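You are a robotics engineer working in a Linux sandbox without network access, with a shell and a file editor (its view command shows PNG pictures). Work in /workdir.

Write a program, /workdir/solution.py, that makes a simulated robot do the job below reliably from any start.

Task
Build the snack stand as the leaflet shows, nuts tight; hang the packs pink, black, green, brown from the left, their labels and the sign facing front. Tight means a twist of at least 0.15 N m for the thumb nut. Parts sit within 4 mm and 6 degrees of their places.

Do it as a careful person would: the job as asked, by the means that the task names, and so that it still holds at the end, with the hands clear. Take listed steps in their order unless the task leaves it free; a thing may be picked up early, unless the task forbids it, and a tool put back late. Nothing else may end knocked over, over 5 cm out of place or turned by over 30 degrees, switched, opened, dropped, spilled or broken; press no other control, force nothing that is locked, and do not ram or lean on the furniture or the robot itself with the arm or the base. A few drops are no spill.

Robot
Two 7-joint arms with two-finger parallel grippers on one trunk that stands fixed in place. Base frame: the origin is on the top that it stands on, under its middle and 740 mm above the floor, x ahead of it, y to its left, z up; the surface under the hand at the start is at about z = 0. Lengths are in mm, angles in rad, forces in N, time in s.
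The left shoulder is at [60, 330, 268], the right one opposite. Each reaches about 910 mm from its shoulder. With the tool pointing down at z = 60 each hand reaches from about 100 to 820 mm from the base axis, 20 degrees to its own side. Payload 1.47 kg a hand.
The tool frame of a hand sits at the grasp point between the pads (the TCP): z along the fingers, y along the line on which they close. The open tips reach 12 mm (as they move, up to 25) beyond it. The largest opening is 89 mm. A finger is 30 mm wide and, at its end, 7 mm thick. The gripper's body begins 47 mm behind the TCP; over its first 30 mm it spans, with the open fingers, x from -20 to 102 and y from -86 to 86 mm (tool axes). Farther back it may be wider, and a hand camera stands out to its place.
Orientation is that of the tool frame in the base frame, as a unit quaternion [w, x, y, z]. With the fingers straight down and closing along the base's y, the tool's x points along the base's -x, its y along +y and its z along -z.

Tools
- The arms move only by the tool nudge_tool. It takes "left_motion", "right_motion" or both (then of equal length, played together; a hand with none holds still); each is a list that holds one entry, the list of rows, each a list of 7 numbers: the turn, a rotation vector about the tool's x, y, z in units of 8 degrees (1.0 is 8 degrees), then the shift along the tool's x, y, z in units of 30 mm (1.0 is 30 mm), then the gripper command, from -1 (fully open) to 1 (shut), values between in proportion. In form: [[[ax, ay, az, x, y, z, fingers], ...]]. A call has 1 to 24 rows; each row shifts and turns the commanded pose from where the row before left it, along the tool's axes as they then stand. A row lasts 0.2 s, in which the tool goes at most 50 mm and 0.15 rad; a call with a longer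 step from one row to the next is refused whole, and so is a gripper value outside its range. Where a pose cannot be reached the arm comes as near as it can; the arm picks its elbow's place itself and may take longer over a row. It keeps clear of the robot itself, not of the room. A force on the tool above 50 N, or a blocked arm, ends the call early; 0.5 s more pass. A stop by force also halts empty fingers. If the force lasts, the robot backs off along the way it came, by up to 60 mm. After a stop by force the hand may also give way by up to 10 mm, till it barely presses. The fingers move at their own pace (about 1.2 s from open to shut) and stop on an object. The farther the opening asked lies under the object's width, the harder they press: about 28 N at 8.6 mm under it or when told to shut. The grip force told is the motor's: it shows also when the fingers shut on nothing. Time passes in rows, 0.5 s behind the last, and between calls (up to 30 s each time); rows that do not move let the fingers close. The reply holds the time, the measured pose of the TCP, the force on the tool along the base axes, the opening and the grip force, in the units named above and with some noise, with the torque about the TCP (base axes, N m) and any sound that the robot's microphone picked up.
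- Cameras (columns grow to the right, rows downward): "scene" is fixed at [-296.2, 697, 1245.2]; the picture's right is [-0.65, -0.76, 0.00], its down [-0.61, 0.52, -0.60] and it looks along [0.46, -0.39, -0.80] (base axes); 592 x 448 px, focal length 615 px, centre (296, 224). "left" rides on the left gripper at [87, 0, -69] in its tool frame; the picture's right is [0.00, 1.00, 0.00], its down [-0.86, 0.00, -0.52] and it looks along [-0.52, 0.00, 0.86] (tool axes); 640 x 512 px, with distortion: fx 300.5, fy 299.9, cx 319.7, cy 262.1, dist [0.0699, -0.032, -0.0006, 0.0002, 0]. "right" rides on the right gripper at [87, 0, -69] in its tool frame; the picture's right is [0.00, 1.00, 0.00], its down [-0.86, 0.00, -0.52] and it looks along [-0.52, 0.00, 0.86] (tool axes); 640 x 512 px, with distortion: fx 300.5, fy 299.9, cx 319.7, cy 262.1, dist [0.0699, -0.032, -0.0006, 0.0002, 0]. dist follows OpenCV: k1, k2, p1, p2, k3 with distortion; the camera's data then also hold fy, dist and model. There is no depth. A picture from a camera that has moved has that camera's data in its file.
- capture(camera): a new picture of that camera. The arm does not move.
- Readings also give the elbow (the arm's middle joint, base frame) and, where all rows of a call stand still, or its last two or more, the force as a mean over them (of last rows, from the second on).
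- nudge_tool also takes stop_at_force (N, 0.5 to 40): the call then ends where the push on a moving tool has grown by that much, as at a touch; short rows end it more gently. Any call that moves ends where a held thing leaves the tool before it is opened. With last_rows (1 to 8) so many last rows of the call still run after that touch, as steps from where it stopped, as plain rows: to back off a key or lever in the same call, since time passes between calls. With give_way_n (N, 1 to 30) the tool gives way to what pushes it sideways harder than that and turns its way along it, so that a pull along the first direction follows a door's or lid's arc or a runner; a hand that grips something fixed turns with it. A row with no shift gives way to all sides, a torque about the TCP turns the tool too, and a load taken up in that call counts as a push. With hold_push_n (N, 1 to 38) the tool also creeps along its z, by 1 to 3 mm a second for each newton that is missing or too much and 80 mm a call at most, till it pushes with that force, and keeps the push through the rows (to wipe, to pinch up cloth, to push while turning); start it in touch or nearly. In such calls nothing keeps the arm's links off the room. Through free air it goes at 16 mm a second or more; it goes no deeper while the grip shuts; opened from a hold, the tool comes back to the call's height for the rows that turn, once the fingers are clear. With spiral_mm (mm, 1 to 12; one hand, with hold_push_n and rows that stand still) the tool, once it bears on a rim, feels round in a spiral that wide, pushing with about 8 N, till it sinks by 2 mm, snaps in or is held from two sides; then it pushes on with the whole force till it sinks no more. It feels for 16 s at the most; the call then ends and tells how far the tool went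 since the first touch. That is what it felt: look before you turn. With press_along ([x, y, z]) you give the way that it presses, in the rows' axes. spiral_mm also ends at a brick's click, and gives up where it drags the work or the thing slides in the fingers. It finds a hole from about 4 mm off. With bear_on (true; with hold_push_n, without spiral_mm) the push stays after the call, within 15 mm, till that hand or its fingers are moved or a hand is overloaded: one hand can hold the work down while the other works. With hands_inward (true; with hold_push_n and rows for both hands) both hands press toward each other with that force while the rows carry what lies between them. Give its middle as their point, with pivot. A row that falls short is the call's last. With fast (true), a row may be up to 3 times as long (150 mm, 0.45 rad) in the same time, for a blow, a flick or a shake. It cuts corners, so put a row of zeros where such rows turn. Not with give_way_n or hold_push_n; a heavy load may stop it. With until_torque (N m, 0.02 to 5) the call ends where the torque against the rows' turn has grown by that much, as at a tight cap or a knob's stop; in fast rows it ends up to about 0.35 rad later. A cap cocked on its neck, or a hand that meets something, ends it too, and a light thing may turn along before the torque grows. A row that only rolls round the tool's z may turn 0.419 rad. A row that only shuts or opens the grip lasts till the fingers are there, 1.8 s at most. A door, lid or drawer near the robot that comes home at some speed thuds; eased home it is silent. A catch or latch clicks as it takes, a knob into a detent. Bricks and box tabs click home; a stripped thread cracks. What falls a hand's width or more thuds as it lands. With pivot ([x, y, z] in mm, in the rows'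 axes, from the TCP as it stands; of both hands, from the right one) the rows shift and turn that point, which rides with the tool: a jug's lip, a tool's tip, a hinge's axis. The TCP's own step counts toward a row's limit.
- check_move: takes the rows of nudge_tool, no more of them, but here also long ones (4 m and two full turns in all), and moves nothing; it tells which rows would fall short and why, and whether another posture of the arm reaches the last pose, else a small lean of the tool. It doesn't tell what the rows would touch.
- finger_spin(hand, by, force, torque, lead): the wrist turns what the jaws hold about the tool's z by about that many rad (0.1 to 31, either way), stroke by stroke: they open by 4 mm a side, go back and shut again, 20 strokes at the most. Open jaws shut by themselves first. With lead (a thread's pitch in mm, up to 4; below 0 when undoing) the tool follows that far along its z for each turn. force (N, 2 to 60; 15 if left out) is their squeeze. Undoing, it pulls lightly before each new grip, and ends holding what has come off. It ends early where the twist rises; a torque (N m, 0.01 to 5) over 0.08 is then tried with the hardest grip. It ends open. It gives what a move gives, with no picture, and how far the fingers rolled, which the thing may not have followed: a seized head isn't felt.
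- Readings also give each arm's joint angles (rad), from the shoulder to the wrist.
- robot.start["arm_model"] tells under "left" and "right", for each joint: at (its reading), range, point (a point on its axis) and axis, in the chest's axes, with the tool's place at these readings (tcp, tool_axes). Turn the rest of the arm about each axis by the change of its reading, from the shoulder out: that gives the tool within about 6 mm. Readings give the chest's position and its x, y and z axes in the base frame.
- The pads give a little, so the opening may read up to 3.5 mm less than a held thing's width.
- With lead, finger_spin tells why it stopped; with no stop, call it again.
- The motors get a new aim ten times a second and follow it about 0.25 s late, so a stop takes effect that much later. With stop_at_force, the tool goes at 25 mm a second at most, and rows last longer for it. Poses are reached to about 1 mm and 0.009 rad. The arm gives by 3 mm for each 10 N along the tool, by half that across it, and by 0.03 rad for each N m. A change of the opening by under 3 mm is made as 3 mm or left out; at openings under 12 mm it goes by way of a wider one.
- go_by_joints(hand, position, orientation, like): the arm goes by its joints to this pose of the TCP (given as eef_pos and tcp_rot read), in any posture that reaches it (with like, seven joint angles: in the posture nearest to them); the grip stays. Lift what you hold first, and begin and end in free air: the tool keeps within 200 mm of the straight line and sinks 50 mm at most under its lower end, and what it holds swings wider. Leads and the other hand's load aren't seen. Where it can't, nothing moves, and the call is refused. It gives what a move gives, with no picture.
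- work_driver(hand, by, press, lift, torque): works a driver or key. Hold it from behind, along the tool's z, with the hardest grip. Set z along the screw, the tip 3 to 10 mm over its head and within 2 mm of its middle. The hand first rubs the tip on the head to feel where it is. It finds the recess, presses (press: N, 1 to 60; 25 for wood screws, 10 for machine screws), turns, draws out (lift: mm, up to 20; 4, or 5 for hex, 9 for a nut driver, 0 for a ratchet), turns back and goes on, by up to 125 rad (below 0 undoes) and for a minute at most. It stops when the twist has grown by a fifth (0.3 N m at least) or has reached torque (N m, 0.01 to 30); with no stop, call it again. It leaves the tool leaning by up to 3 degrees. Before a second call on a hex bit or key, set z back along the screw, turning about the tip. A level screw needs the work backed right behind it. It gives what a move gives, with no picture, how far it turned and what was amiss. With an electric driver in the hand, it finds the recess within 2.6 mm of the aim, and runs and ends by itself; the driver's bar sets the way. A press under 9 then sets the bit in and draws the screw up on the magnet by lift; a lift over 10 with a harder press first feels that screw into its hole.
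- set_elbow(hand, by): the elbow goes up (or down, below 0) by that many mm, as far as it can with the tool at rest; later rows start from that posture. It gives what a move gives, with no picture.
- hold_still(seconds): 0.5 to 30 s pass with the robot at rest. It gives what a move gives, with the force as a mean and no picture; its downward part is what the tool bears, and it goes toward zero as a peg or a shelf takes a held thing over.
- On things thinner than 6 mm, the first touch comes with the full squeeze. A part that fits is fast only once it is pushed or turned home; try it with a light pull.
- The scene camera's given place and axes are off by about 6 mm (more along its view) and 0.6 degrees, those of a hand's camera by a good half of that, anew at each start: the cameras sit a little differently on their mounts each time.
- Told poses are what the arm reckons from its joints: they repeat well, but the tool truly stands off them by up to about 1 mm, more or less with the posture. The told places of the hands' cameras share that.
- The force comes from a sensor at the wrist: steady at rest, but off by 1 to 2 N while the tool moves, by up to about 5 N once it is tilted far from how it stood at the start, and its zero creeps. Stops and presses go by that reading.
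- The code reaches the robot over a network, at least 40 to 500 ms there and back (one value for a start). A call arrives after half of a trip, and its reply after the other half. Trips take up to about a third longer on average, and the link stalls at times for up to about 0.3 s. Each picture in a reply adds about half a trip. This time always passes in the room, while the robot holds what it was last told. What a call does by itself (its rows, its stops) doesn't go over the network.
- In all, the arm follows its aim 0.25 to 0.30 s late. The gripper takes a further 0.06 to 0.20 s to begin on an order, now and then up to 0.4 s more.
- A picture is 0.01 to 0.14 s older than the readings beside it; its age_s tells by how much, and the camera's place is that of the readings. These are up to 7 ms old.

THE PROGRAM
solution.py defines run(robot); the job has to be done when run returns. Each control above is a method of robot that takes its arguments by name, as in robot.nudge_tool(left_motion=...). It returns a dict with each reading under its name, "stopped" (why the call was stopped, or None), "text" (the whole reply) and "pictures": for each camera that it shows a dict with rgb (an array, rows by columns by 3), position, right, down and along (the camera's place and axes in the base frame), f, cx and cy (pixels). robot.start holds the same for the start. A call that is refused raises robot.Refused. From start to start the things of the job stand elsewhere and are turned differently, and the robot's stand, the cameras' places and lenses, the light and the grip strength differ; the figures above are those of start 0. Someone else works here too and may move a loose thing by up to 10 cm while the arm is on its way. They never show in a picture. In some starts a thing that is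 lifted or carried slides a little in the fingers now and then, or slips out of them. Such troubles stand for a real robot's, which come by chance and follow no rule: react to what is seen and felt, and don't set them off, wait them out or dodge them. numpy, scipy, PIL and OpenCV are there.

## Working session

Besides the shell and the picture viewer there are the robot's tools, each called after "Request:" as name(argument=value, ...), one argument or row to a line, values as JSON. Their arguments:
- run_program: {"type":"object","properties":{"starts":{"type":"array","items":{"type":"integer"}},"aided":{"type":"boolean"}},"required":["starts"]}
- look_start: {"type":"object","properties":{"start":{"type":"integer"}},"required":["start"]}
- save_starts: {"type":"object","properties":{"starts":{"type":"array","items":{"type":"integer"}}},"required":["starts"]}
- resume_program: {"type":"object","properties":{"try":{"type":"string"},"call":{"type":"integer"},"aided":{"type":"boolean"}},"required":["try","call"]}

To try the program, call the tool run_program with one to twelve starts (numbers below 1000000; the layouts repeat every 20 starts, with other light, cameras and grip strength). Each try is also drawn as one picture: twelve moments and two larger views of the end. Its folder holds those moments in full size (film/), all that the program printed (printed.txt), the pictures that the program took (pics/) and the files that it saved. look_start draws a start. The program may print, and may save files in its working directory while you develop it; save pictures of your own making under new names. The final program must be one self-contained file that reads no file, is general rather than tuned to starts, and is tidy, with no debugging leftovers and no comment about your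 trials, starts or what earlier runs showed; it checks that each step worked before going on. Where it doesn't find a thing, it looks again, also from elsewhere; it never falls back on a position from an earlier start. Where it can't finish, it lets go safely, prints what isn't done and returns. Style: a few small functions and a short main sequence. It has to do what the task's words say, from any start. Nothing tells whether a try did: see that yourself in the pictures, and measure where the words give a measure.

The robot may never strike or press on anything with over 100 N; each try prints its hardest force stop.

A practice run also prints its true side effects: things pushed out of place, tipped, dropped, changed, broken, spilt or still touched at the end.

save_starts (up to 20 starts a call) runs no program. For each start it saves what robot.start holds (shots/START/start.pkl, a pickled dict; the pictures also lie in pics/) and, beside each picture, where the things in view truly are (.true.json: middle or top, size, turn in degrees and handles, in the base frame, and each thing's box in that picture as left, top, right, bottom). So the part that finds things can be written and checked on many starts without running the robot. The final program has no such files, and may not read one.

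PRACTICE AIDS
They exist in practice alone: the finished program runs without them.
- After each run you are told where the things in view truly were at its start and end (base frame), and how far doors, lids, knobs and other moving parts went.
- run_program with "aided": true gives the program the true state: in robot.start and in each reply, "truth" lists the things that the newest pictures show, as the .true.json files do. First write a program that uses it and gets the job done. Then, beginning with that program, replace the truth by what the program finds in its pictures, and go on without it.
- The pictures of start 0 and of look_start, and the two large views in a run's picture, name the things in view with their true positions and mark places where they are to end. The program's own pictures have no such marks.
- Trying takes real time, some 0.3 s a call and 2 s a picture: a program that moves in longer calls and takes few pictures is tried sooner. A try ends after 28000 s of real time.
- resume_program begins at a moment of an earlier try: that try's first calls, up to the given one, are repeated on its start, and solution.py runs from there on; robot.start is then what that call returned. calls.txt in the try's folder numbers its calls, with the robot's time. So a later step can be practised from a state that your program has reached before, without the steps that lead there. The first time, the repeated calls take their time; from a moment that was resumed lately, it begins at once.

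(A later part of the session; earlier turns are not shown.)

```bash
cd /workdir && ./lg 020
```

```text
 #79 l nudge1 t129.4 p[330.5 -196.8 222.4] y-0.1 z[-0. -0.006] w14.0/0 F[-0.2 -0.5 -0.1] M[0.08 -0.02 -0.01] 
 #80 l go_by t130.7 p[329.8 -197.5 282.9] y-0.1 z[0.002 -0.006] w14.0/0 F[-0.1 0. -0.2] [1. 0.4 0.1 1.4 -0. 1.4 -2.] 
 #81 l go_by t136.1 p[433.3 87.6 98.4] y-91.8 z[0.024 -0.01] w14.0/0 F[-0.1 0. -0.2] [0.7 0.1 -0.1 2.3 0. 0.7 2.1] 
 #82 r nudge1 t137.9 p[170.2 -330.1 490.] y119.7 z[0.002 0.003] w14.0/0 F[-0.5 0.1 0.3] M[-0.02 -0.08 0.] 
 #83 r go_by t140.5 p[425.9 -102.4 99.8] y88.2 z[0.025 -0.015] w14.0/0 F[-0.1 -0.1 0.3] [0.5 0.1 0.1 2.4 -0. 0.7 2.2] 
 #84 picture 084l
 * rail check [427.4 -5.8 14.2] y-1.9 z[-0.004 0.003] 0.87 [-3.976 2.26 1.074 0.377 1.282 -0.008]
 #85 picture 085r
 * rail check [427.6 -6. 14.5] y-1.7 z[-0.004 -0.] 0.86 [0.121 -0.201 0.326 0.188 0.002 0.271]
 #86 l nudge4 t142.2 p[430.7 89.8 80.5] y-91.9 z[0.007 -0.002] w14.0/0 F[-0.4 -0.3 0.3] M[0.02 -0.04 -0.01] saf6 
 #86 r nudge4 t142.2 p[424.6 -101.1 80.6] y88.2 z[0.001 -0.001] w14.0/0 F[-0.4 0.1 0.4] M[0. -0.05 0.] saf6 
 #87 l nudge9 t144.6 p[430.7 89.5 55.] y-91.9 z[0.007 -0.002] w14.0/0 F[-0.1 0.2 -0.1] M[-0.02 0.01 -0.01] saf6 
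 #87 r nudge9 t144.6 p[424.7 -101.1 55.3] y88.2 z[0.001 -0.001] w14.0/0 F[-0.3 0.2 0.7] M[-0.01 -0.05 0.] saf6 
 #88 l nudge1 t146.0 p[430.6 89.6 54.7] y-91.9 z[0.007 -0.002] w6.0/26 F[-0.2 0.6 0.] M[-0.24 0.03 -0.05] 
 #88 r nudge1 t146.0 p[424.8 -101. 55.4] y88.2 z[0.001 -0.001] w6.0/26 F[-0.6 -0.1 0.8] M[0.2 -0.09 0.04] 
 #89 l nudge4 t147.4 p[430.3 89.4 69.7] y-91.9 z[0.007 -0.002] w6.0/26 F[-0.2 -0.1 -0.8] M[0.08 -0.01 0.03] 
 #89 r nudge4 t147.4 p[424.6 -101. 70.4] y88.2 z[0.001 -0.001] w6.0/26 F[-0.4 0.3 -0.2] M[-0.08 -0.07 -0.04] 
 #90 l nudge10 t149.9 p[430.7 89.5 249.5] y-91.8 z[0.006 0.003] w6.0/26 F[0.3 1. -1.] M[0.22 0.02 0.05] 
 #90 r nudge10 t149.9 p[425.1 -101.2 249.8] y88.3 z[-0.002 -0.007] w6.0/26 F[-0.8 -0.9 -0.2] M[-0.22 -0.09 -0.01] 
 #91 l nudge4 t151.3 p[358.2 87. 243.3] y-89.5 z[0.004 0.007] w6.0/26 F[0. 3. -0.7] M[0.18 -0.06 -0.01] 
 #91 r nudge4 t151.3 p[359.8 -103.8 243.] y90.6 z[0.007 0.001] w6.0/26 F[-0.4 -2.8 0.1] M[-0.18 0.04 0.02] 
 #92 picture 092l
 * rail in hand [359.1 -7.7 201.7] y0.5 z[-0.002 -0.007] 0.78 [-0.022 0.06 -0.237 0.116 0.312 -0.079]
 * post check [327.1 182.4 6.1] y0.4 z[0. 0.001] 0.81 [0.107 0.298 -0. -0.15 0.245 0.001]
 #93 picture 093r
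 * rail in hand [358.8 -8.8 202.8] y0.7 z[-0.003 -0.009] 0.66 [0.319 -0.031 -0.176 -0.078 -0.238 -0.037]
 * post check [329.3 -198.1 5.6] y0.4 z[-0.004 -0.001] 0.76 [-0.255 -0.179 0.022 -0.002 -0.015 -0.001]
 * studs [327.114 182.593 198.849] [328.012 -197.363 198.849] 379.96
 #94 l nudge2 t152.7 p[327.1 88.2 244.5] y-89.8 z[0.001 -0.027] w6.0/26 F[0. 2.1 -0.8] M[0.21 0.02 0.1] 
 #94 r nudge2 t152.7 p[328. -102.5 250.3] y90.3 z[0.003 -0.031] w6.0/26 F[-0.8 -2. -0.2] M[-0.22 -0.12 -0.06] 
 #95 l nudge1 t153.4 p[327.1 89.3 243.3] y-89.8 z[0.001 -0.027] w6.0/26 F[0.4 1.7 -1.] M[0.2 0.04 0.07] 
 #95 r nudge1 t153.4 p[328.1 -102. 249.1] y90.3 z[0.004 -0.03] w6.0/25 F[-0.6 -1.9 0.5] M[-0.08 -0.04 0.] 
 #96 l nudge11 t156.2 p[327.5 88.3 232.1] y-89.8 z[0.003 -0.028] w6.0/26 F[-0.2 2.4 -0.7] M[0.21 -0.08 0.1] saf3.5 
 #96 r nudge11 t156.2 p[328.7 -102.6 238.1] y90.3 z[0.003 -0.031] w6.0/26 F[-0.7 -2.5 -0.1] M[-0.18 -0.05 -0.03] saf3.5 
 * enter -2.93
 #97 l nudge1 t157.0 p[327.5 88.9 234.] y-90.0 z[0.001 -0.027] w6.0/25 F[-0.7 2. -0.9] M[0.1 -0.04 0.02] 
 #97 r nudge1 t157.0 p[328. -102.1 240.] y90.2 z[0.004 -0.033] w6.0/26 F[0. -1.8 -0.1] M[-0.13 -0.06 -0.09] 
 #98 l nudge11 t159.8 p[327.3 88. 223.2] y-89.8 z[0.001 -0.027] w6.0/26 F[-0.2 0.4 -0.6] M[0.21 -0.03 0.08] saf3.5 
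 #98 r nudge11 t159.8 p[328.1 -103.1 229.3] y90.3 z[0.004 -0.033] w6.0/26 F[-0.5 -0.4 0.1] M[-0.2 -0.06 -0.07] saf3.5 
 * enter -2.83
 #99 l nudge12 t162.8 p[328. 87.3 218.5] y-89.8 z[0.001 -0.007] w6.0/25 F[-0.4 1.8 -0.3] M[0.03 0.02 -0.02] saf8 stopped in row 12 (left hand): F
 #99 r nudge12 t162.8 p[329. -103.6 219.6] y90.3 z[0.003 -0.006] w6.0/25 F[-0.2 -2.3 1.] M[0. -0.1 -0.03] saf8 stopped in row 12 (left hand): F
 * home 0.63
 #100 l nudge1 t164.1 p[327.3 86.8 218.4] y-89.8 z[0.001 -0.007] w23.9/0 F[0.1 0. -0.3] M[0. 0.04 0.] 
 #100 r nudge1 t164.1 p[328.1 -102.9 219.6] y90.3 z[0.003 -0.006] w23.9/0 F[-0.4 0. 0.6] M[0.01 -0.06 0.] 
 #101 l nudge6 t165.9 p[327. 87.6 278.3] y-89.8 z[0.004 -0.007] w23.9/0 F[-0.1 -0.1 -0.5] M[0.02 0.01 -0.02] 
 #101 r nudge6 t165.9 p[327.8 -102.7 279.7] y90.2 z[0.003 -0.006] w23.9/0 F[-0.6 0.1 0.4] M[-0.02 -0.09 0.] 
== rail after call 101 t165.9 cpu1
```

```bash
cd /workdir && wc -l src/*.py && cat solution.py && cat exp.py && cat src/zdev.py
```

```text
   72 src/a_geom.py
  165 src/b_cam.py
  202 src/c_world.py
  214 src/d_arm.py
   63 src/dev0.py
  111 src/e_fit.py
   32 src/f_parts.py
   69 src/g_find.py
   92 src/h_hands.py
  108 src/i_job.py
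   24 src/kin0.py
   50 src/zdev.py
 1202 total
import glob
for f in sorted(glob.glob('/workdir/src/[a-y]_*.py'))+['/workdir/src/zdev.py','/workdir/exp.py']: exec(compile(open(f).read(),f,'exec'))
_run=run
def run(robot):
    try: _run(robot)
    except Exception as e:
        log(traceback.format_exc()); builtins.print('CRASH',repr(e)[:200])
def run(robot):
    job=restore(robot,'015_start112','post1')
    for p,S in zip(job.posts,SOCKETS): p.rest=job.base.rest@S@shift(z=-30)
    set_rail(job); checkpoint(job,'rail')
# development wrappers: logging + picture dumps + checkpoints
import pickle,builtins,time,os,traceback
np.set_printoptions(precision=3,suppress=True,linewidth=200)
_log=open('log.txt','w')
def log(*a,**k): builtins.print(*a,**k,file=_log,flush=True)
def print(*a): log('PRINT',*a); builtins.print(*a)
def show(T): return f"{T[:3,3].round(1)} y{yaw_of(T):.1f} z{T[:3,2].round(3)[:2]}"
def note(*a): log('    *',*[show(x) if np.shape(x)==(4,4) else round(float(x),2) if isinstance(x,(float,np.floating)) else x for x in a])
_N=[0]
_call=Arm.call
def call(self,control,**kw):
    _N[0]+=1
    try: s=_call(self,control,**kw)
    except self.robot.Refused as e:
        _N[0]-=1; log('   REFUSED',control,np.round(kw.get('position',[]),0),np.round(kw.get('like',[]),2),str(e)[:300]); raise
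    o={k:v for k,v in kw.items() if k not in('left_motion','right_motion','position','orientation','like','hand')}
    r=self.reading; _TRUTH.append((_N[0],r.get('truth')))
    extra=[l for l in r['text'].split('\n') if not l.startswith(('t:','left_','right_','chest','left joints','right joints','stopped'))]
    for a in [self]+[self.other]*(self.other.side+'_motion' in kw):
        T=a.pose; n=len(kw.get(a.side+'_motion',[[]])[0])
        log(f"  #{_N[0]} {a.side[0]} {control[:5]}{n or ''} t{r['t']} p{T[:3,3].round(1)} y{yaw_of(T@DOWN):.1f} z{T[:3,2].round(3)[:2]} w{a.width}/{r[a.side+'_gripper_force']:.0f} F{a.force} M{a.torque}",(str(a.joints.round(1))+('' if np.abs(a.joints-kw['like']).max()<0.15 else ' UNLIKE '+str(np.round(kw['like'],1)))) if control[:2]=='go' else '',o or '',(s or '')[:170],' | '.join(extra)[:300])
    return s
Arm.call=call
_TRUTH=[]
_cap=Arm.capture
class _Spy:
    def __init__(s,robot): s.robot=robot
    def capture(s,**k): s.r=s.robot.capture(**k); return s.r
def capture(self,name=None):
    _N[0]+=1
    robot=self.robot; self.robot=spy=_Spy(robot); p=_cap(self); self.robot=robot
    r=dict(spy.r); data=dict(r['pictures'][self.side]); r['pictures']={self.side:data}; p.truth=r.get('truth')
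    r['side']=self.side; r['reading']={k:v for k,v in self.reading.items() if k not in('pictures','text','truth','arm_model')}; r['mount']=self.mount; r['aim']=self.aim
    r['things']=[(t.name,t.pose,{a.side:g for a,g in t.grips.items()}) for t in self.room]; r['other']=(self.other.pose,self.other.width)
    name=name or '%03d%s'%(_N[0],self.side[0]); p.name=name
    cv2.imwrite(name+'.png',data['rgb'][...,::-1]); data['rgb']=None
    pickle.dump(r,open(name+'.pkl','wb')); log(f'  #{_N[0]} picture',name)
    return p
Arm.capture=capture
def checkpoint(job,name):
    log(f'== {name} after call {_N[0]} t{job.left.reading["t"]} cpu{time.process_time():.0f}')
    pickle.dump(dict(n=_N[0],things=[(t.rest,{a.side:g for a,g in t.grips.items()}) for t in job.room],arms={a.side:(a.aim,a.asked,a.mount) for a in(job.left,job.right)},model=job.left.reading['arm_model'],reading={k:v for k,v in job.left.reading.items() if k not in('pictures','truth')},
        pictures=[getattr(p,'name',None) for p in getattr(job,'pictures',[])],dir=getattr(job,'picdir',os.getcwd())),open(f'state_{name}.pkl','wb'))
def restore(robot,run,name):
    s=pickle.load(open(f'/workdir/runs/{run}/state_{name}.pkl','rb'))
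    class R: start={**s['reading'],**robot.start}
    job=Job(R); _N[0]=s['n']
    for a in(job.left,job.right): a.robot=robot; a.aim,a.asked,a.mount=s['arms'][a.side]
    for t,(rest,g) in zip(job.room,s['things']): t.rest=rest; t.grips={getattr(job,k):v for k,v in g.items()}
    return job
```

```bash
cd /workdir && cat src/a_geom.py src/b_cam.py src/c_world.py
```

```text
import itertools

import cv2
import numpy as np
from scipy import ndimage
from scipy.optimize import least_squares
from scipy.spatial import ConvexHull
from scipy.spatial.distance import cdist
from scipy.spatial.transform import Rotation

X, Y, Z = np.eye(3)


# ---------------------------------------------------------------- poses (4 x 4, mm)

def frame(rot=np.eye(3), at=(0, 0, 0)):
    pose = np.eye(4)
    pose[:3, :3], pose[:3, 3] = rot, at
    return pose


def shift(x=0.0, y=0.0, z=0.0):
    return frame(at=(x, y, z))


def turn(axis, degrees):
    return frame(Rotation.from_rotvec(np.radians(degrees) * np.asarray(axis, float)).as_matrix())


def twist(six):
    """The pose for a shift (mm) and a rotation vector (degrees)."""
    return frame(Rotation.from_rotvec(np.radians(six[3:6])).as_matrix(), six[:3])


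def untwist(pose):
    return np.r_[pose[:3, 3], np.degrees(Rotation.from_matrix(pose[:3, :3]).as_rotvec())]


def inv(pose):
    return frame(pose[:3, :3].T, -pose[:3, :3].T @ pose[:3, 3])


def apply(pose, points):
    return np.asarray(points, float) @ pose[:3, :3].T + pose[:3, 3]


def flat(at, yaw=0.0):
    return frame(at=at) @ turn(Z, yaw)


def yaw_of(pose):
    return np.degrees(np.arctan2(pose[1, 0], pose[0, 0]))


def unit(vector):
    return vector / np.maximum(np.linalg.norm(vector, axis=-1, keepdims=True), 1e-9)


def norm(vector):
    return np.linalg.norm(vector, axis=-1)


def wrap(degrees):
    return (degrees + 180) % 360 - 180


DOWN = turn(Y, 180)


def pointing(at, yaw=0.0, pitch=0.0, roll=0.0):
    """A tool pose. At 0, 0, 0 it points down, with its camera on the robot's side."""
    return flat(at, yaw) @ DOWN @ turn(Y, pitch) @ turn(X, roll)


# ---------------------------------------------------------------- pictures

MOUNT = frame(Rotation.from_euler("ZXY", [90, -31.12, 0], degrees=True).as_matrix(), (86.7, 0, -69.2))


def tip_reach(opening):
    """How far the fingertips lie beyond the TCP."""
    return np.sqrt(55 ** 2 - (opening / 2 - 8.9) ** 2) - 30


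class Picture:
    """A picture of a hand camera, with the lens and the place of the hand."""

    def __init__(self, data, tcp, opening, mount, screens=()):
        self.rgb = np.ascontiguousarray(data["rgb"], np.uint8)
        left, _, right = np.linalg.svd(np.c_[data["right"], data["down"], data["along"]])
        self.tool = frame(left @ right @ MOUNT[:3, :3].T, tcp)
        self.pose = self.tool @ mount
        self.opening = opening
        self.focal = np.array([data["f"], data.get("fy", data["f"])])
        self.centre = np.array([data["cx"], data["cy"]])
        self.dist = np.array(data.get("dist", np.zeros(5)), float)
        some = self.rgb.reshape(-1, 3)[::7].astype(np.float32)
        grey = some[(np.ptp(some, axis=1) < 0.3 * some.max(1)) & (np.abs(some.max(1) - 142) < 73)]
        self.even = self.rgb / (np.median(grey, 0) if len(grey) > 500 else np.float32(135))
        self.masks, self.screens = {}, [(None, self.tool, finger_solids(opening)), *screens]

    def distort(self, plane):
        k1, k2, p1, p2, k3 = self.dist
        x, y = plane[..., 0], plane[..., 1]
        r2 = np.minimum(x * x + y * y, 2.2)
        gain = 1 + r2 * (k1 + r2 * (k2 + r2 * k3))
        return np.stack([x * gain + 2 * p1 * x * y + p2 * (r2 + 2 * x * x),
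                         y * gain + p1 * (r2 + 2 * y * y) + 2 * p2 * x * y], -1)

    def pixels(self, points):
        local = (np.asarray(points, float) - self.pose[:3, 3]) @ self.pose[:3, :3]
        return self.distort(local[..., :2] / np.maximum(local[..., 2:], 1.0)) * self.focal + self.centre

    def local_rays(self, pixels):
        seen = (np.asarray(pixels, float) - self.centre) / self.focal
        plane = seen.copy()
        for _ in range(6):
            plane += seen - self.distort(plane)
        return unit(np.concatenate([plane, np.ones_like(plane[..., :1])], -1))

    def rays(self, pixels):
        return self.local_rays(pixels) @ self.pose[:3, :3].T

    def at_height(self, pixels, z):
        rays = self.rays(pixels)
        return self.pose[:3, 3] + rays * (z - self.pose[2, 3]) / np.minimum(rays[..., 2:], -1e-3)


def sample(image, pixels):
    """The image's values (last axis: its channels) between its pixels."""
    spots = np.asarray(pixels, np.float32).reshape(len(pixels), -1, 2)
    values = cv2.remap(image, spots, None, cv2.INTER_LINEAR, borderMode=cv2.BORDER_REPLICATE)
    return values.reshape(*np.shape(pixels)[:-1], -1)


def find_edges(image, pixels, normals, reach, tint=None):
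    """Where the tint (or any colour) changes most steeply along each normal: the offsets (px) and the steps' heights."""
    offsets = np.arange(-reach - 1.5, reach + 1.51, 0.5)
    along = normals[:, ::-1] * [-1, 1]
    profile = sum(sample(image, (pixels + side * along)[:, None] + offsets[:, None] * normals[:, None])
                  for side in (-1, 0, 1)) / 3
    slope = (profile[:, :-4] + profile[:, 1:-3] - profile[:, 3:-1] - profile[:, 4:]) / 1.3
    slope = 2.5 * norm(slope) if tint is None else slope @ np.asarray(tint, float)
    offsets, rows = offsets[2:-2], np.arange(len(pixels))
    best = (np.tanh(slope) * np.exp(-0.5 * (offsets / reach) ** 2)).argmax(1)
    for _ in range(3):
        best = np.clip(best, 1, len(offsets) - 2)
        before, peak, after = (slope[rows, best + step] for step in (-1, 0, 1))
        found = offsets[best] + 0.5 * np.clip(0.5 * (before - after) / np.minimum(before - 2 * peak + after, -1e-6), -1, 1)
        best = best + np.argmax([before, peak, after], 0) - 1
    return found, peak


# ---------------------------------------------------------------- calibration of a hand camera

FINGER_EDGES = (  # from, to (x, y from the pad, z from the tip), outward, number of points
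    ((15.5, 3, -1.9), (15.4, 6, -1.8), Z, 4),
    ((16.4, 6.3, -1.9), (16.6, 6.4, -17.8), Y, 10),
    ((8.5, 13.3, -18.2), (8.4, 13.55, -38.5), Y, 12),
    ((11.3, 0.73, -0.8), (-11.7, 0.63, -1.2), -Y, 10),
    ((-13.9, 0.64, -4), (-14.3, 0.6, -34.1), -Y, 12),
)


def finger_outline(picture):
    """Points on the fingers' outline (base frame) with their normals in the picture."""
    points, normals = [], []
    for start, end, outward, count in FINGER_EDGES:
        for mirror in ((1, 1, 1), (1, -1, 1)):
            line = (np.linspace(start, end, count) + (0, picture.opening / 2, tip_reach(picture.opening))) * mirror
            pixels = picture.pixels(apply(picture.tool, line))
            normal = unit(pixels[-1] - pixels[0])[::-1] * [-1, 1]
            away = picture.pixels(apply(picture.tool, line[0] + outward * mirror)) - pixels[0]
            points.append(apply(picture.tool, line))
            normals.append(np.tile(normal * np.sign(normal @ away), (count, 1)))
    return np.vstack(points), np.vstack(normals)


def shared_spots(pictures):
    """Rays (camera axes) to spots that two of the pictures share: first, second, ray, ray."""
    sift, found, pairs = cv2.SIFT_create(2000, contrastThreshold=0.02, enable_precise_upscale=True), [], []
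    for picture in pictures:
        spots, codes = sift.detectAndCompute(cv2.cvtColor(picture.rgb, cv2.COLOR_RGB2GRAY), None)
        found.append((picture.local_rays([spot.pt for spot in spots]), codes))
    for i, j in itertools.combinations(range(len(pictures)), 2):
        one, two = pictures[i].pose, pictures[j].pose
        for best, second in cv2.BFMatcher().knnMatch(found[i][1], found[j][1], 2):
            if best.distance < 0.7 * second.distance:
                a, b = found[i][0][best.queryIdx], found[j][0][best.trainIdx]
                system, gap = np.c_[one[:3, :3] @ a, -two[:3, :3] @ b], two[:3, 3] - one[:3, 3]
                depths = np.linalg.lstsq(system, gap, rcond=None)[0]
                if norm(system @ depths - gap) < 14 and 150 < depths.min() and depths.max() < 800:
                    pairs.append(np.r_[i, j, a, b])
    return np.reshape(pairs, (-1, 8))


def calibrate(finger_pictures, scene_pictures):
    """The camera's place on the hand, from the fingers' outline and from spots seen out of several poses."""
    spots = shared_spots(scene_pictures)
    first, second = spots[:, 0].astype(int), spots[:, 1].astype(int)
    tools = np.array([picture.tool for picture in scene_pictures])

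    def mount_all(error):
        for picture in finger_pictures + scene_pictures:
            picture.pose = picture.tool @ MOUNT @ twist(error)

    def contrast(error):
        mount_all(error)
        total = 0.0
        for picture, (points, normals) in zip(finger_pictures, outlines):
            outer, inner = (sample(picture.even, picture.pixels(points) + side * normals).mean(1) for side in (2, -2))
            total += np.clip(outer - inner, -0.3, 0.3).sum()
        return total

    def misfit(error):
        mount_all(error)
        edges = [(((picture.pixels(points) - target) * normals).sum(1) + error[6]) * weight
                 for picture, (points, normals), (target, weight) in zip(finger_pictures, outlines, targets)]
        poses = tools @ MOUNT @ twist(error)
        a = np.einsum("nij,nj->ni", poses[first, :3, :3], spots[:, 2:5])
        b = np.einsum("nij,nj->ni", poses[second, :3, :3], spots[:, 5:8])
        gap = unit(poses[first, :3, 3] - poses[second, :3, 3])
        skew = (np.cross(a, b) * gap).sum(1) / np.hypot(norm(np.cross(a, gap)), norm(np.cross(b, gap)))
        return np.concatenate(edges + [300 * skew, error / [20, 20, 20, 2, 2, 2, 3]])

    outlines = [finger_outline(picture) for picture in finger_pictures]
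    steps = np.arange(-9, 9.1, 1.5)
    error = max((np.r_[x, y, 2 * z, 0, 0, 0, 0] for x in steps for y in steps for z in steps[3:-3]), key=contrast)
    for reach in (5, 3, 2):
        mount_all(error)
        targets = []
        for picture, (points, normals) in zip(finger_pictures, outlines):
            offsets, step = find_edges(picture.even, picture.pixels(points), normals, reach, (-1.5, -1.5, -1.5))
            targets.append((picture.pixels(points) + offsets[:, None] * normals, np.clip(step, 0, 1)))
        error = least_squares(misfit, error, loss="cauchy", f_scale=reach / 4).x
    mount_all(error)
    return MOUNT @ twist(error)


# ---------------------------------------------------------------- solids and clearance

class Solid:
    """A convex body: its corners, the planes of its faces and its edges."""

    def __init__(self, corners):
        self.corners = np.array(corners, float)
        hull = ConvexHull(self.corners)
        planes, face = np.unique(hull.equations.round(4), axis=0, return_inverse=True)
        pairs = [(i, j) for i, others in enumerate(hull.neighbors) for j in others if face[i] < face[j]]
        self.normals, self.offsets = planes[:, :3], planes[:, 3]
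        self.edges = self.corners[[np.intersect1d(*hull.simplices[[i, j]]) for i, j in pairs]]
        self.edge_faces, self.middle = face[np.array(pairs)], self.corners.mean(0)
        self.radius = norm(self.corners - self.middle).max()

    def entry(self, eye, points):
        """How far along the way from the eye to each point the ray enters the body (1: at the point; inf: never)."""
        height, rate = self.normals @ eye + self.offsets, (points - eye) @ self.normals.T
        crossing = -height / np.where(np.abs(rate) < 1e-9, 1e-9, rate)
        enter, leave = np.where(rate < 0, crossing, 0).max(1), np.where(rate >= 0, crossing, np.inf).min(1)
        return np.where(enter < leave, enter, np.inf)

    def outline(self, eye, spacing):
        """Points about so far apart on the body's outline as the eye sees it, and the outward direction at each."""
        front = (self.normals @ eye + self.offsets > 0)[self.edge_faces]
        edges = self.edges[front[:, 0] != front[:, 1]]
        way = edges[:, 1] - edges[:, 0]
        ends = np.r_[0, np.cumsum(norm(np.cross(way, unit(edges.mean(1) - eye))))]
        count = max(10, int(ends[-1] / spacing))
        index, part = np.divmod(np.interp((np.arange(count) + 0.5) * ends[-1] / count, ends, np.arange(len(ends))), 1)
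        index = index.astype(int)
        points = edges[index, 0] + way[index] * part[:, None]
        outward = unit(np.cross(way[index], points - eye))
        return points, outward * np.sign(((points - self.middle) * outward).sum(1, keepdims=True))


def box(x0, x1, y0, y1, z0, z1):
    return Solid(list(itertools.product((x0, x1), (y0, y1), (z0, z1))))


def rod(start, end, radius, sides=20):
    axis = unit(np.subtract(end, start))
    across = unit(np.cross(axis, X if abs(axis[0]) < 0.7 else Y))
    angles = np.linspace(0, 2 * np.pi, sides, endpoint=False)[:, None]
    ring = radius * (np.cos(angles) * across + np.sin(angles) * np.cross(axis, across))
    return Solid(np.vstack([ring + start, ring + end]))


def disc(x, y, z, radius):
    return rod((x, y, z - 0.1), (x, y, z), radius)


def joined(*solids):
    return Solid(np.vstack([solid.corners for solid in solids]))


def mirrored(*solids, flip=(1, -1, 1)):
    return [*solids] + [Solid(solid.corners * flip) for solid in solids]


def finger_solids(opening):
    """The fingers, their links and the gripper's body, in the tool frame."""
    gap, tip = opening / 2, tip_reach(opening)
    root = box(-15, 15, gap + 3, gap + 20, tip - 52, tip - 39)
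    return [box(-38, 38, -60, 60, -150, -66)] + mirrored(
        box(-16, 16, gap, gap + 7, tip - 39, tip), box(-11, 11, gap + 7, gap + 13.5, tip - 50, tip - 13),
        joined(root, box(-15, 15, gap + 12, gap + 34, tip - 69, tip - 55)), joined(root, box(-15, 15, 12, 44, -90, -70)))


def hand_balls(opening):
    """The gripper and its camera as balls (x, y, z, radius) in the tool frame."""
    gap, tip = opening / 2, tip_reach(opening)
    swing = np.arcsin((gap - 8.9) / 55)
    side = [(x, gap + y, tip - z, 1.0) for x in (-15, -7.5, 0, 7.5, 15) for y in (1, 6) for z in (1, 7, 14, 24, 37)]
    side += [(x, gap + 9.5, tip - z, 4.0) for x in (-7, 7) for z in (16, 26, 36)]
    side += [(x, gap + y, tip - z, 9.0) for x in (-8, 8) for y, z in ((12, 46), (19, 54), (26, 62))]
    side += [(0, 35 + length * np.sin(swing + lead), length * np.cos(swing + lead) - 92, 7.0)
             for length, lead in ((51, 0.2), (51, 0.42), (39, 0.42))]
    side += [(x, y, -59, 13.0) for x in (-9, 21) for y in (14, 40)]
    side += [(5, 25, -85, 30.0), (2, 18, -120, 38.0), (93, 4, -80, 21.0), (-44, 10, -92, 17.0), (-44, 10, -110, 17.0)]
    middle = [(0, 0, -150, 46.0), (68, 0, -100, 12.0), (50, 0, -115, 12.0)]
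    return np.array(side + [(x, -y, z, r) for x, y, z, r in side] + middle)


def placed(pose, balls):
    return np.c_[apply(pose, balls[:, :3]), balls[:, 3]]


def solids_of(shape):
    return [solid for _, solids in shape for solid in solids]


class Thing:
    """Something in the room: its shape (paints with their solids) and where it rests, or else how hands hold it."""

    def __init__(self, name, shape, pose=None):
        self.name, self.shape, self.rest, self.grips = name, shape, pose, {}
        self.solids = solids_of(shape)
        self.bounds = np.array([(solid.corners.min(0), solid.corners.max(0)) for solid in self.solids])

    @property
    def pose(self):
        return next((arm.aim @ grip for arm, grip in self.grips.items()), self.rest)

    def balls(self):
        """Points (radius 0) spread through its solids' boxes."""
        return np.array([point for low, high in self.bounds for point in itertools.product(
            *(np.linspace(a, b, int((b - a) / 14) + 2) for a, b in zip(low, high)), [0.0])])

    def distance(self, points, reach=110.0):
        """How far the points lie from its solids' boxes, up to the reach."""
        local, gaps = apply(inv(self.pose), points), np.full(points.shape[:-1], reach)
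        near = ((local > self.bounds[:, 0].min(0) - reach) & (local < self.bounds[:, 1].max(0) + reach)).all(-1)
        outside = np.abs(local[near][:, None] - self.bounds.mean(1)) - np.ptp(self.bounds, axis=1) / 2
        gaps[near] = (norm(np.maximum(outside, 0)) + np.minimum(outside.max(-1), 0)).min(1, initial=reach)
        return gaps


def clearance(room, balls, ignore=()):
    """The gap between each ball and the nearest of the things that rest in the room."""
    return np.min([thing.distance(balls[..., :3]) for thing in room
                   if thing.rest is not None and not thing.grips and thing not in ignore], 0) - balls[..., 3]


# ---------------------------------------------------------------- arm kinematics

def stages(start, end, step, angle=7.0):
    """How many steps of at most so many mm and degrees lead from start to end."""
    change = untwist(inv(start) @ end)
    return int(max(1, np.ceil(norm(change[:3]) / step), np.ceil(norm(change[3:]) / angle)))


def between(start, end, count):
    """So many poses along the straight way from start (left out) to end."""
    spin, way = untwist(inv(start) @ end)[3:], end[:3, 3] - start[:3, 3]
    return [frame(at=way * k / count) @ start @ twist(np.r_[0, 0, 0, spin * k / count]) for k in range(1, count + 1)]


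class Chain:
    """The joints of one arm. All methods work on many postures at once."""

    def __init__(self, model, chest):
        self.zero, self.limits = np.array(model["at"]), np.array(model["range"])
        self.limits[3, 1] -= 0.06  # a fully folded elbow would swing out sideways
        self.points, self.axes = apply(chest, model["point"]), unit(np.array(model["axis"]) @ chest[:3, :3].T)
        left, _, right = np.linalg.svd(np.array(model["tool_axes"]).T)
        self.tool = chest @ frame(left @ right, model["tcp"])

    def forward(self, joints):
        """The tool's poses and the joints' points and axes."""
        rot, at, points, axes = np.tile(np.eye(3), (len(joints), 1, 1)), np.zeros((len(joints), 3)), [], []
        for point, axis, angles in zip(self.points, self.axes, (joints - self.zero).T[..., None, None]):
            points.append(rot @ point + at)
            axes.append(rot @ axis)
            cross = np.cross(np.eye(3), axis)
            rot = rot @ (np.eye(3) + np.sin(angles) * cross + (1 - np.cos(angles)) * (cross @ cross))
            at = points[-1] - rot @ point
        poses = np.tile(np.eye(4), (len(joints), 1, 1))
        poses[:, :3, :3], poses[:, :3, 3] = rot, at
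        return poses @ self.tool, np.stack(points, 1), np.stack(axes, 1)

    def solve(self, pose, joints, steps=8, weights=np.ones(7)):
        """The postures nearest to these that reach the pose, and which of them got there."""
        joints = np.array(joints, float)
        for _ in range(steps):
            tools, points, axes = self.forward(joints)
            error = np.c_[(pose[:3, 3] - tools[:, :3, 3]) / 300,
                          Rotation.from_matrix(pose[:3, :3] @ tools[:, :3, :3].transpose(0, 2, 1)).as_rotvec()]
            if np.abs(error).max() < 2e-3:
                break
            slope = np.concatenate([np.cross(axes, tools[:, None, :3, 3] - points) / 300, axes], 2) * weights[:, None]
            change = (slope @ np.linalg.solve(slope.transpose(0, 2, 1) @ slope + 1e-3 * np.eye(6), error[..., None]))
            joints += change[..., 0] * weights / np.maximum(1, np.abs(change).max(1) / 0.5)
        return joints, np.abs(error).max(1) < 4e-3

    def slack(self, joints):
        return np.minimum(joints - self.limits[:, 0], self.limits[:, 1] - joints).min(-1)

    def postures(self, pose):
        """Different postures for one pose, within the joints' ranges."""
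        way = pose[:3, 3] - 150 * pose[:3, 2] - self.points[0]
        heading = np.arctan2(way[1], way[0]) * np.sign(self.axes[0, 2])
        seeds = [(heading + swing, -0.3, -swing, 2.1, wrist, 1.3, 0)
                 for swing in (0, -0.25, 0.25, -0.5, 0.5, -0.8, 0.8, -1.1, 1.1) for wrist in (0, -1.2, 1.2)]
        joints, reached = self.solve(pose, seeds, 30, np.array([0.15, 1, 1, 1, 1, 1, 1]))
        joints[:, ::2] = np.radians(wrap(np.degrees(joints[:, ::2])))
        joints = joints[reached & (self.slack(joints) > 0.03) & (np.abs(joints[:, 4]) < 2.2) & (joints[:, 5] > 0)]
        return joints[np.unique(np.round(joints / 0.15), axis=0, return_index=True)[1]]

    def balls(self, joints, hand):
        """Balls for the upper arm (first four), the forearm and wrist (next seven) and the hand."""
        tools, points, axes = self.forward(joints)
        shoulder, top, elbow, wrist, flange = (points[:, k] for k in (1, 2, 3, 4, 6))
        root = wrist + axes[:, 4] * ((elbow - wrist) * axes[:, 4]).sum(1, keepdims=True)
        links = [(shoulder + (top - shoulder) * part, 58) for part in (0.35, 0.65, 0.9)] + [(elbow, 68)]
        links += [(root + (wrist - root) * part, radius) for part, radius in ((0.15, 52), (0.35, 48), (0.55, 46), (0.78, 50))]
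        links += [(wrist, 58), (flange + 80 * -tools[:, :3, 2], 50), (flange + 30 * -tools[:, :3, 2], 44)]
        arm = np.stack([np.c_[centre, np.full(len(joints), radius)] for centre, radius in links], 1)
        centres = np.einsum("nij,kj->nki", tools[:, :3, :3], hand[:, :3]) + tools[:, None, :3, 3]
        return np.concatenate([arm, np.dstack([centres, np.tile(hand[:, 3], (len(joints), 1))])], 1)
```

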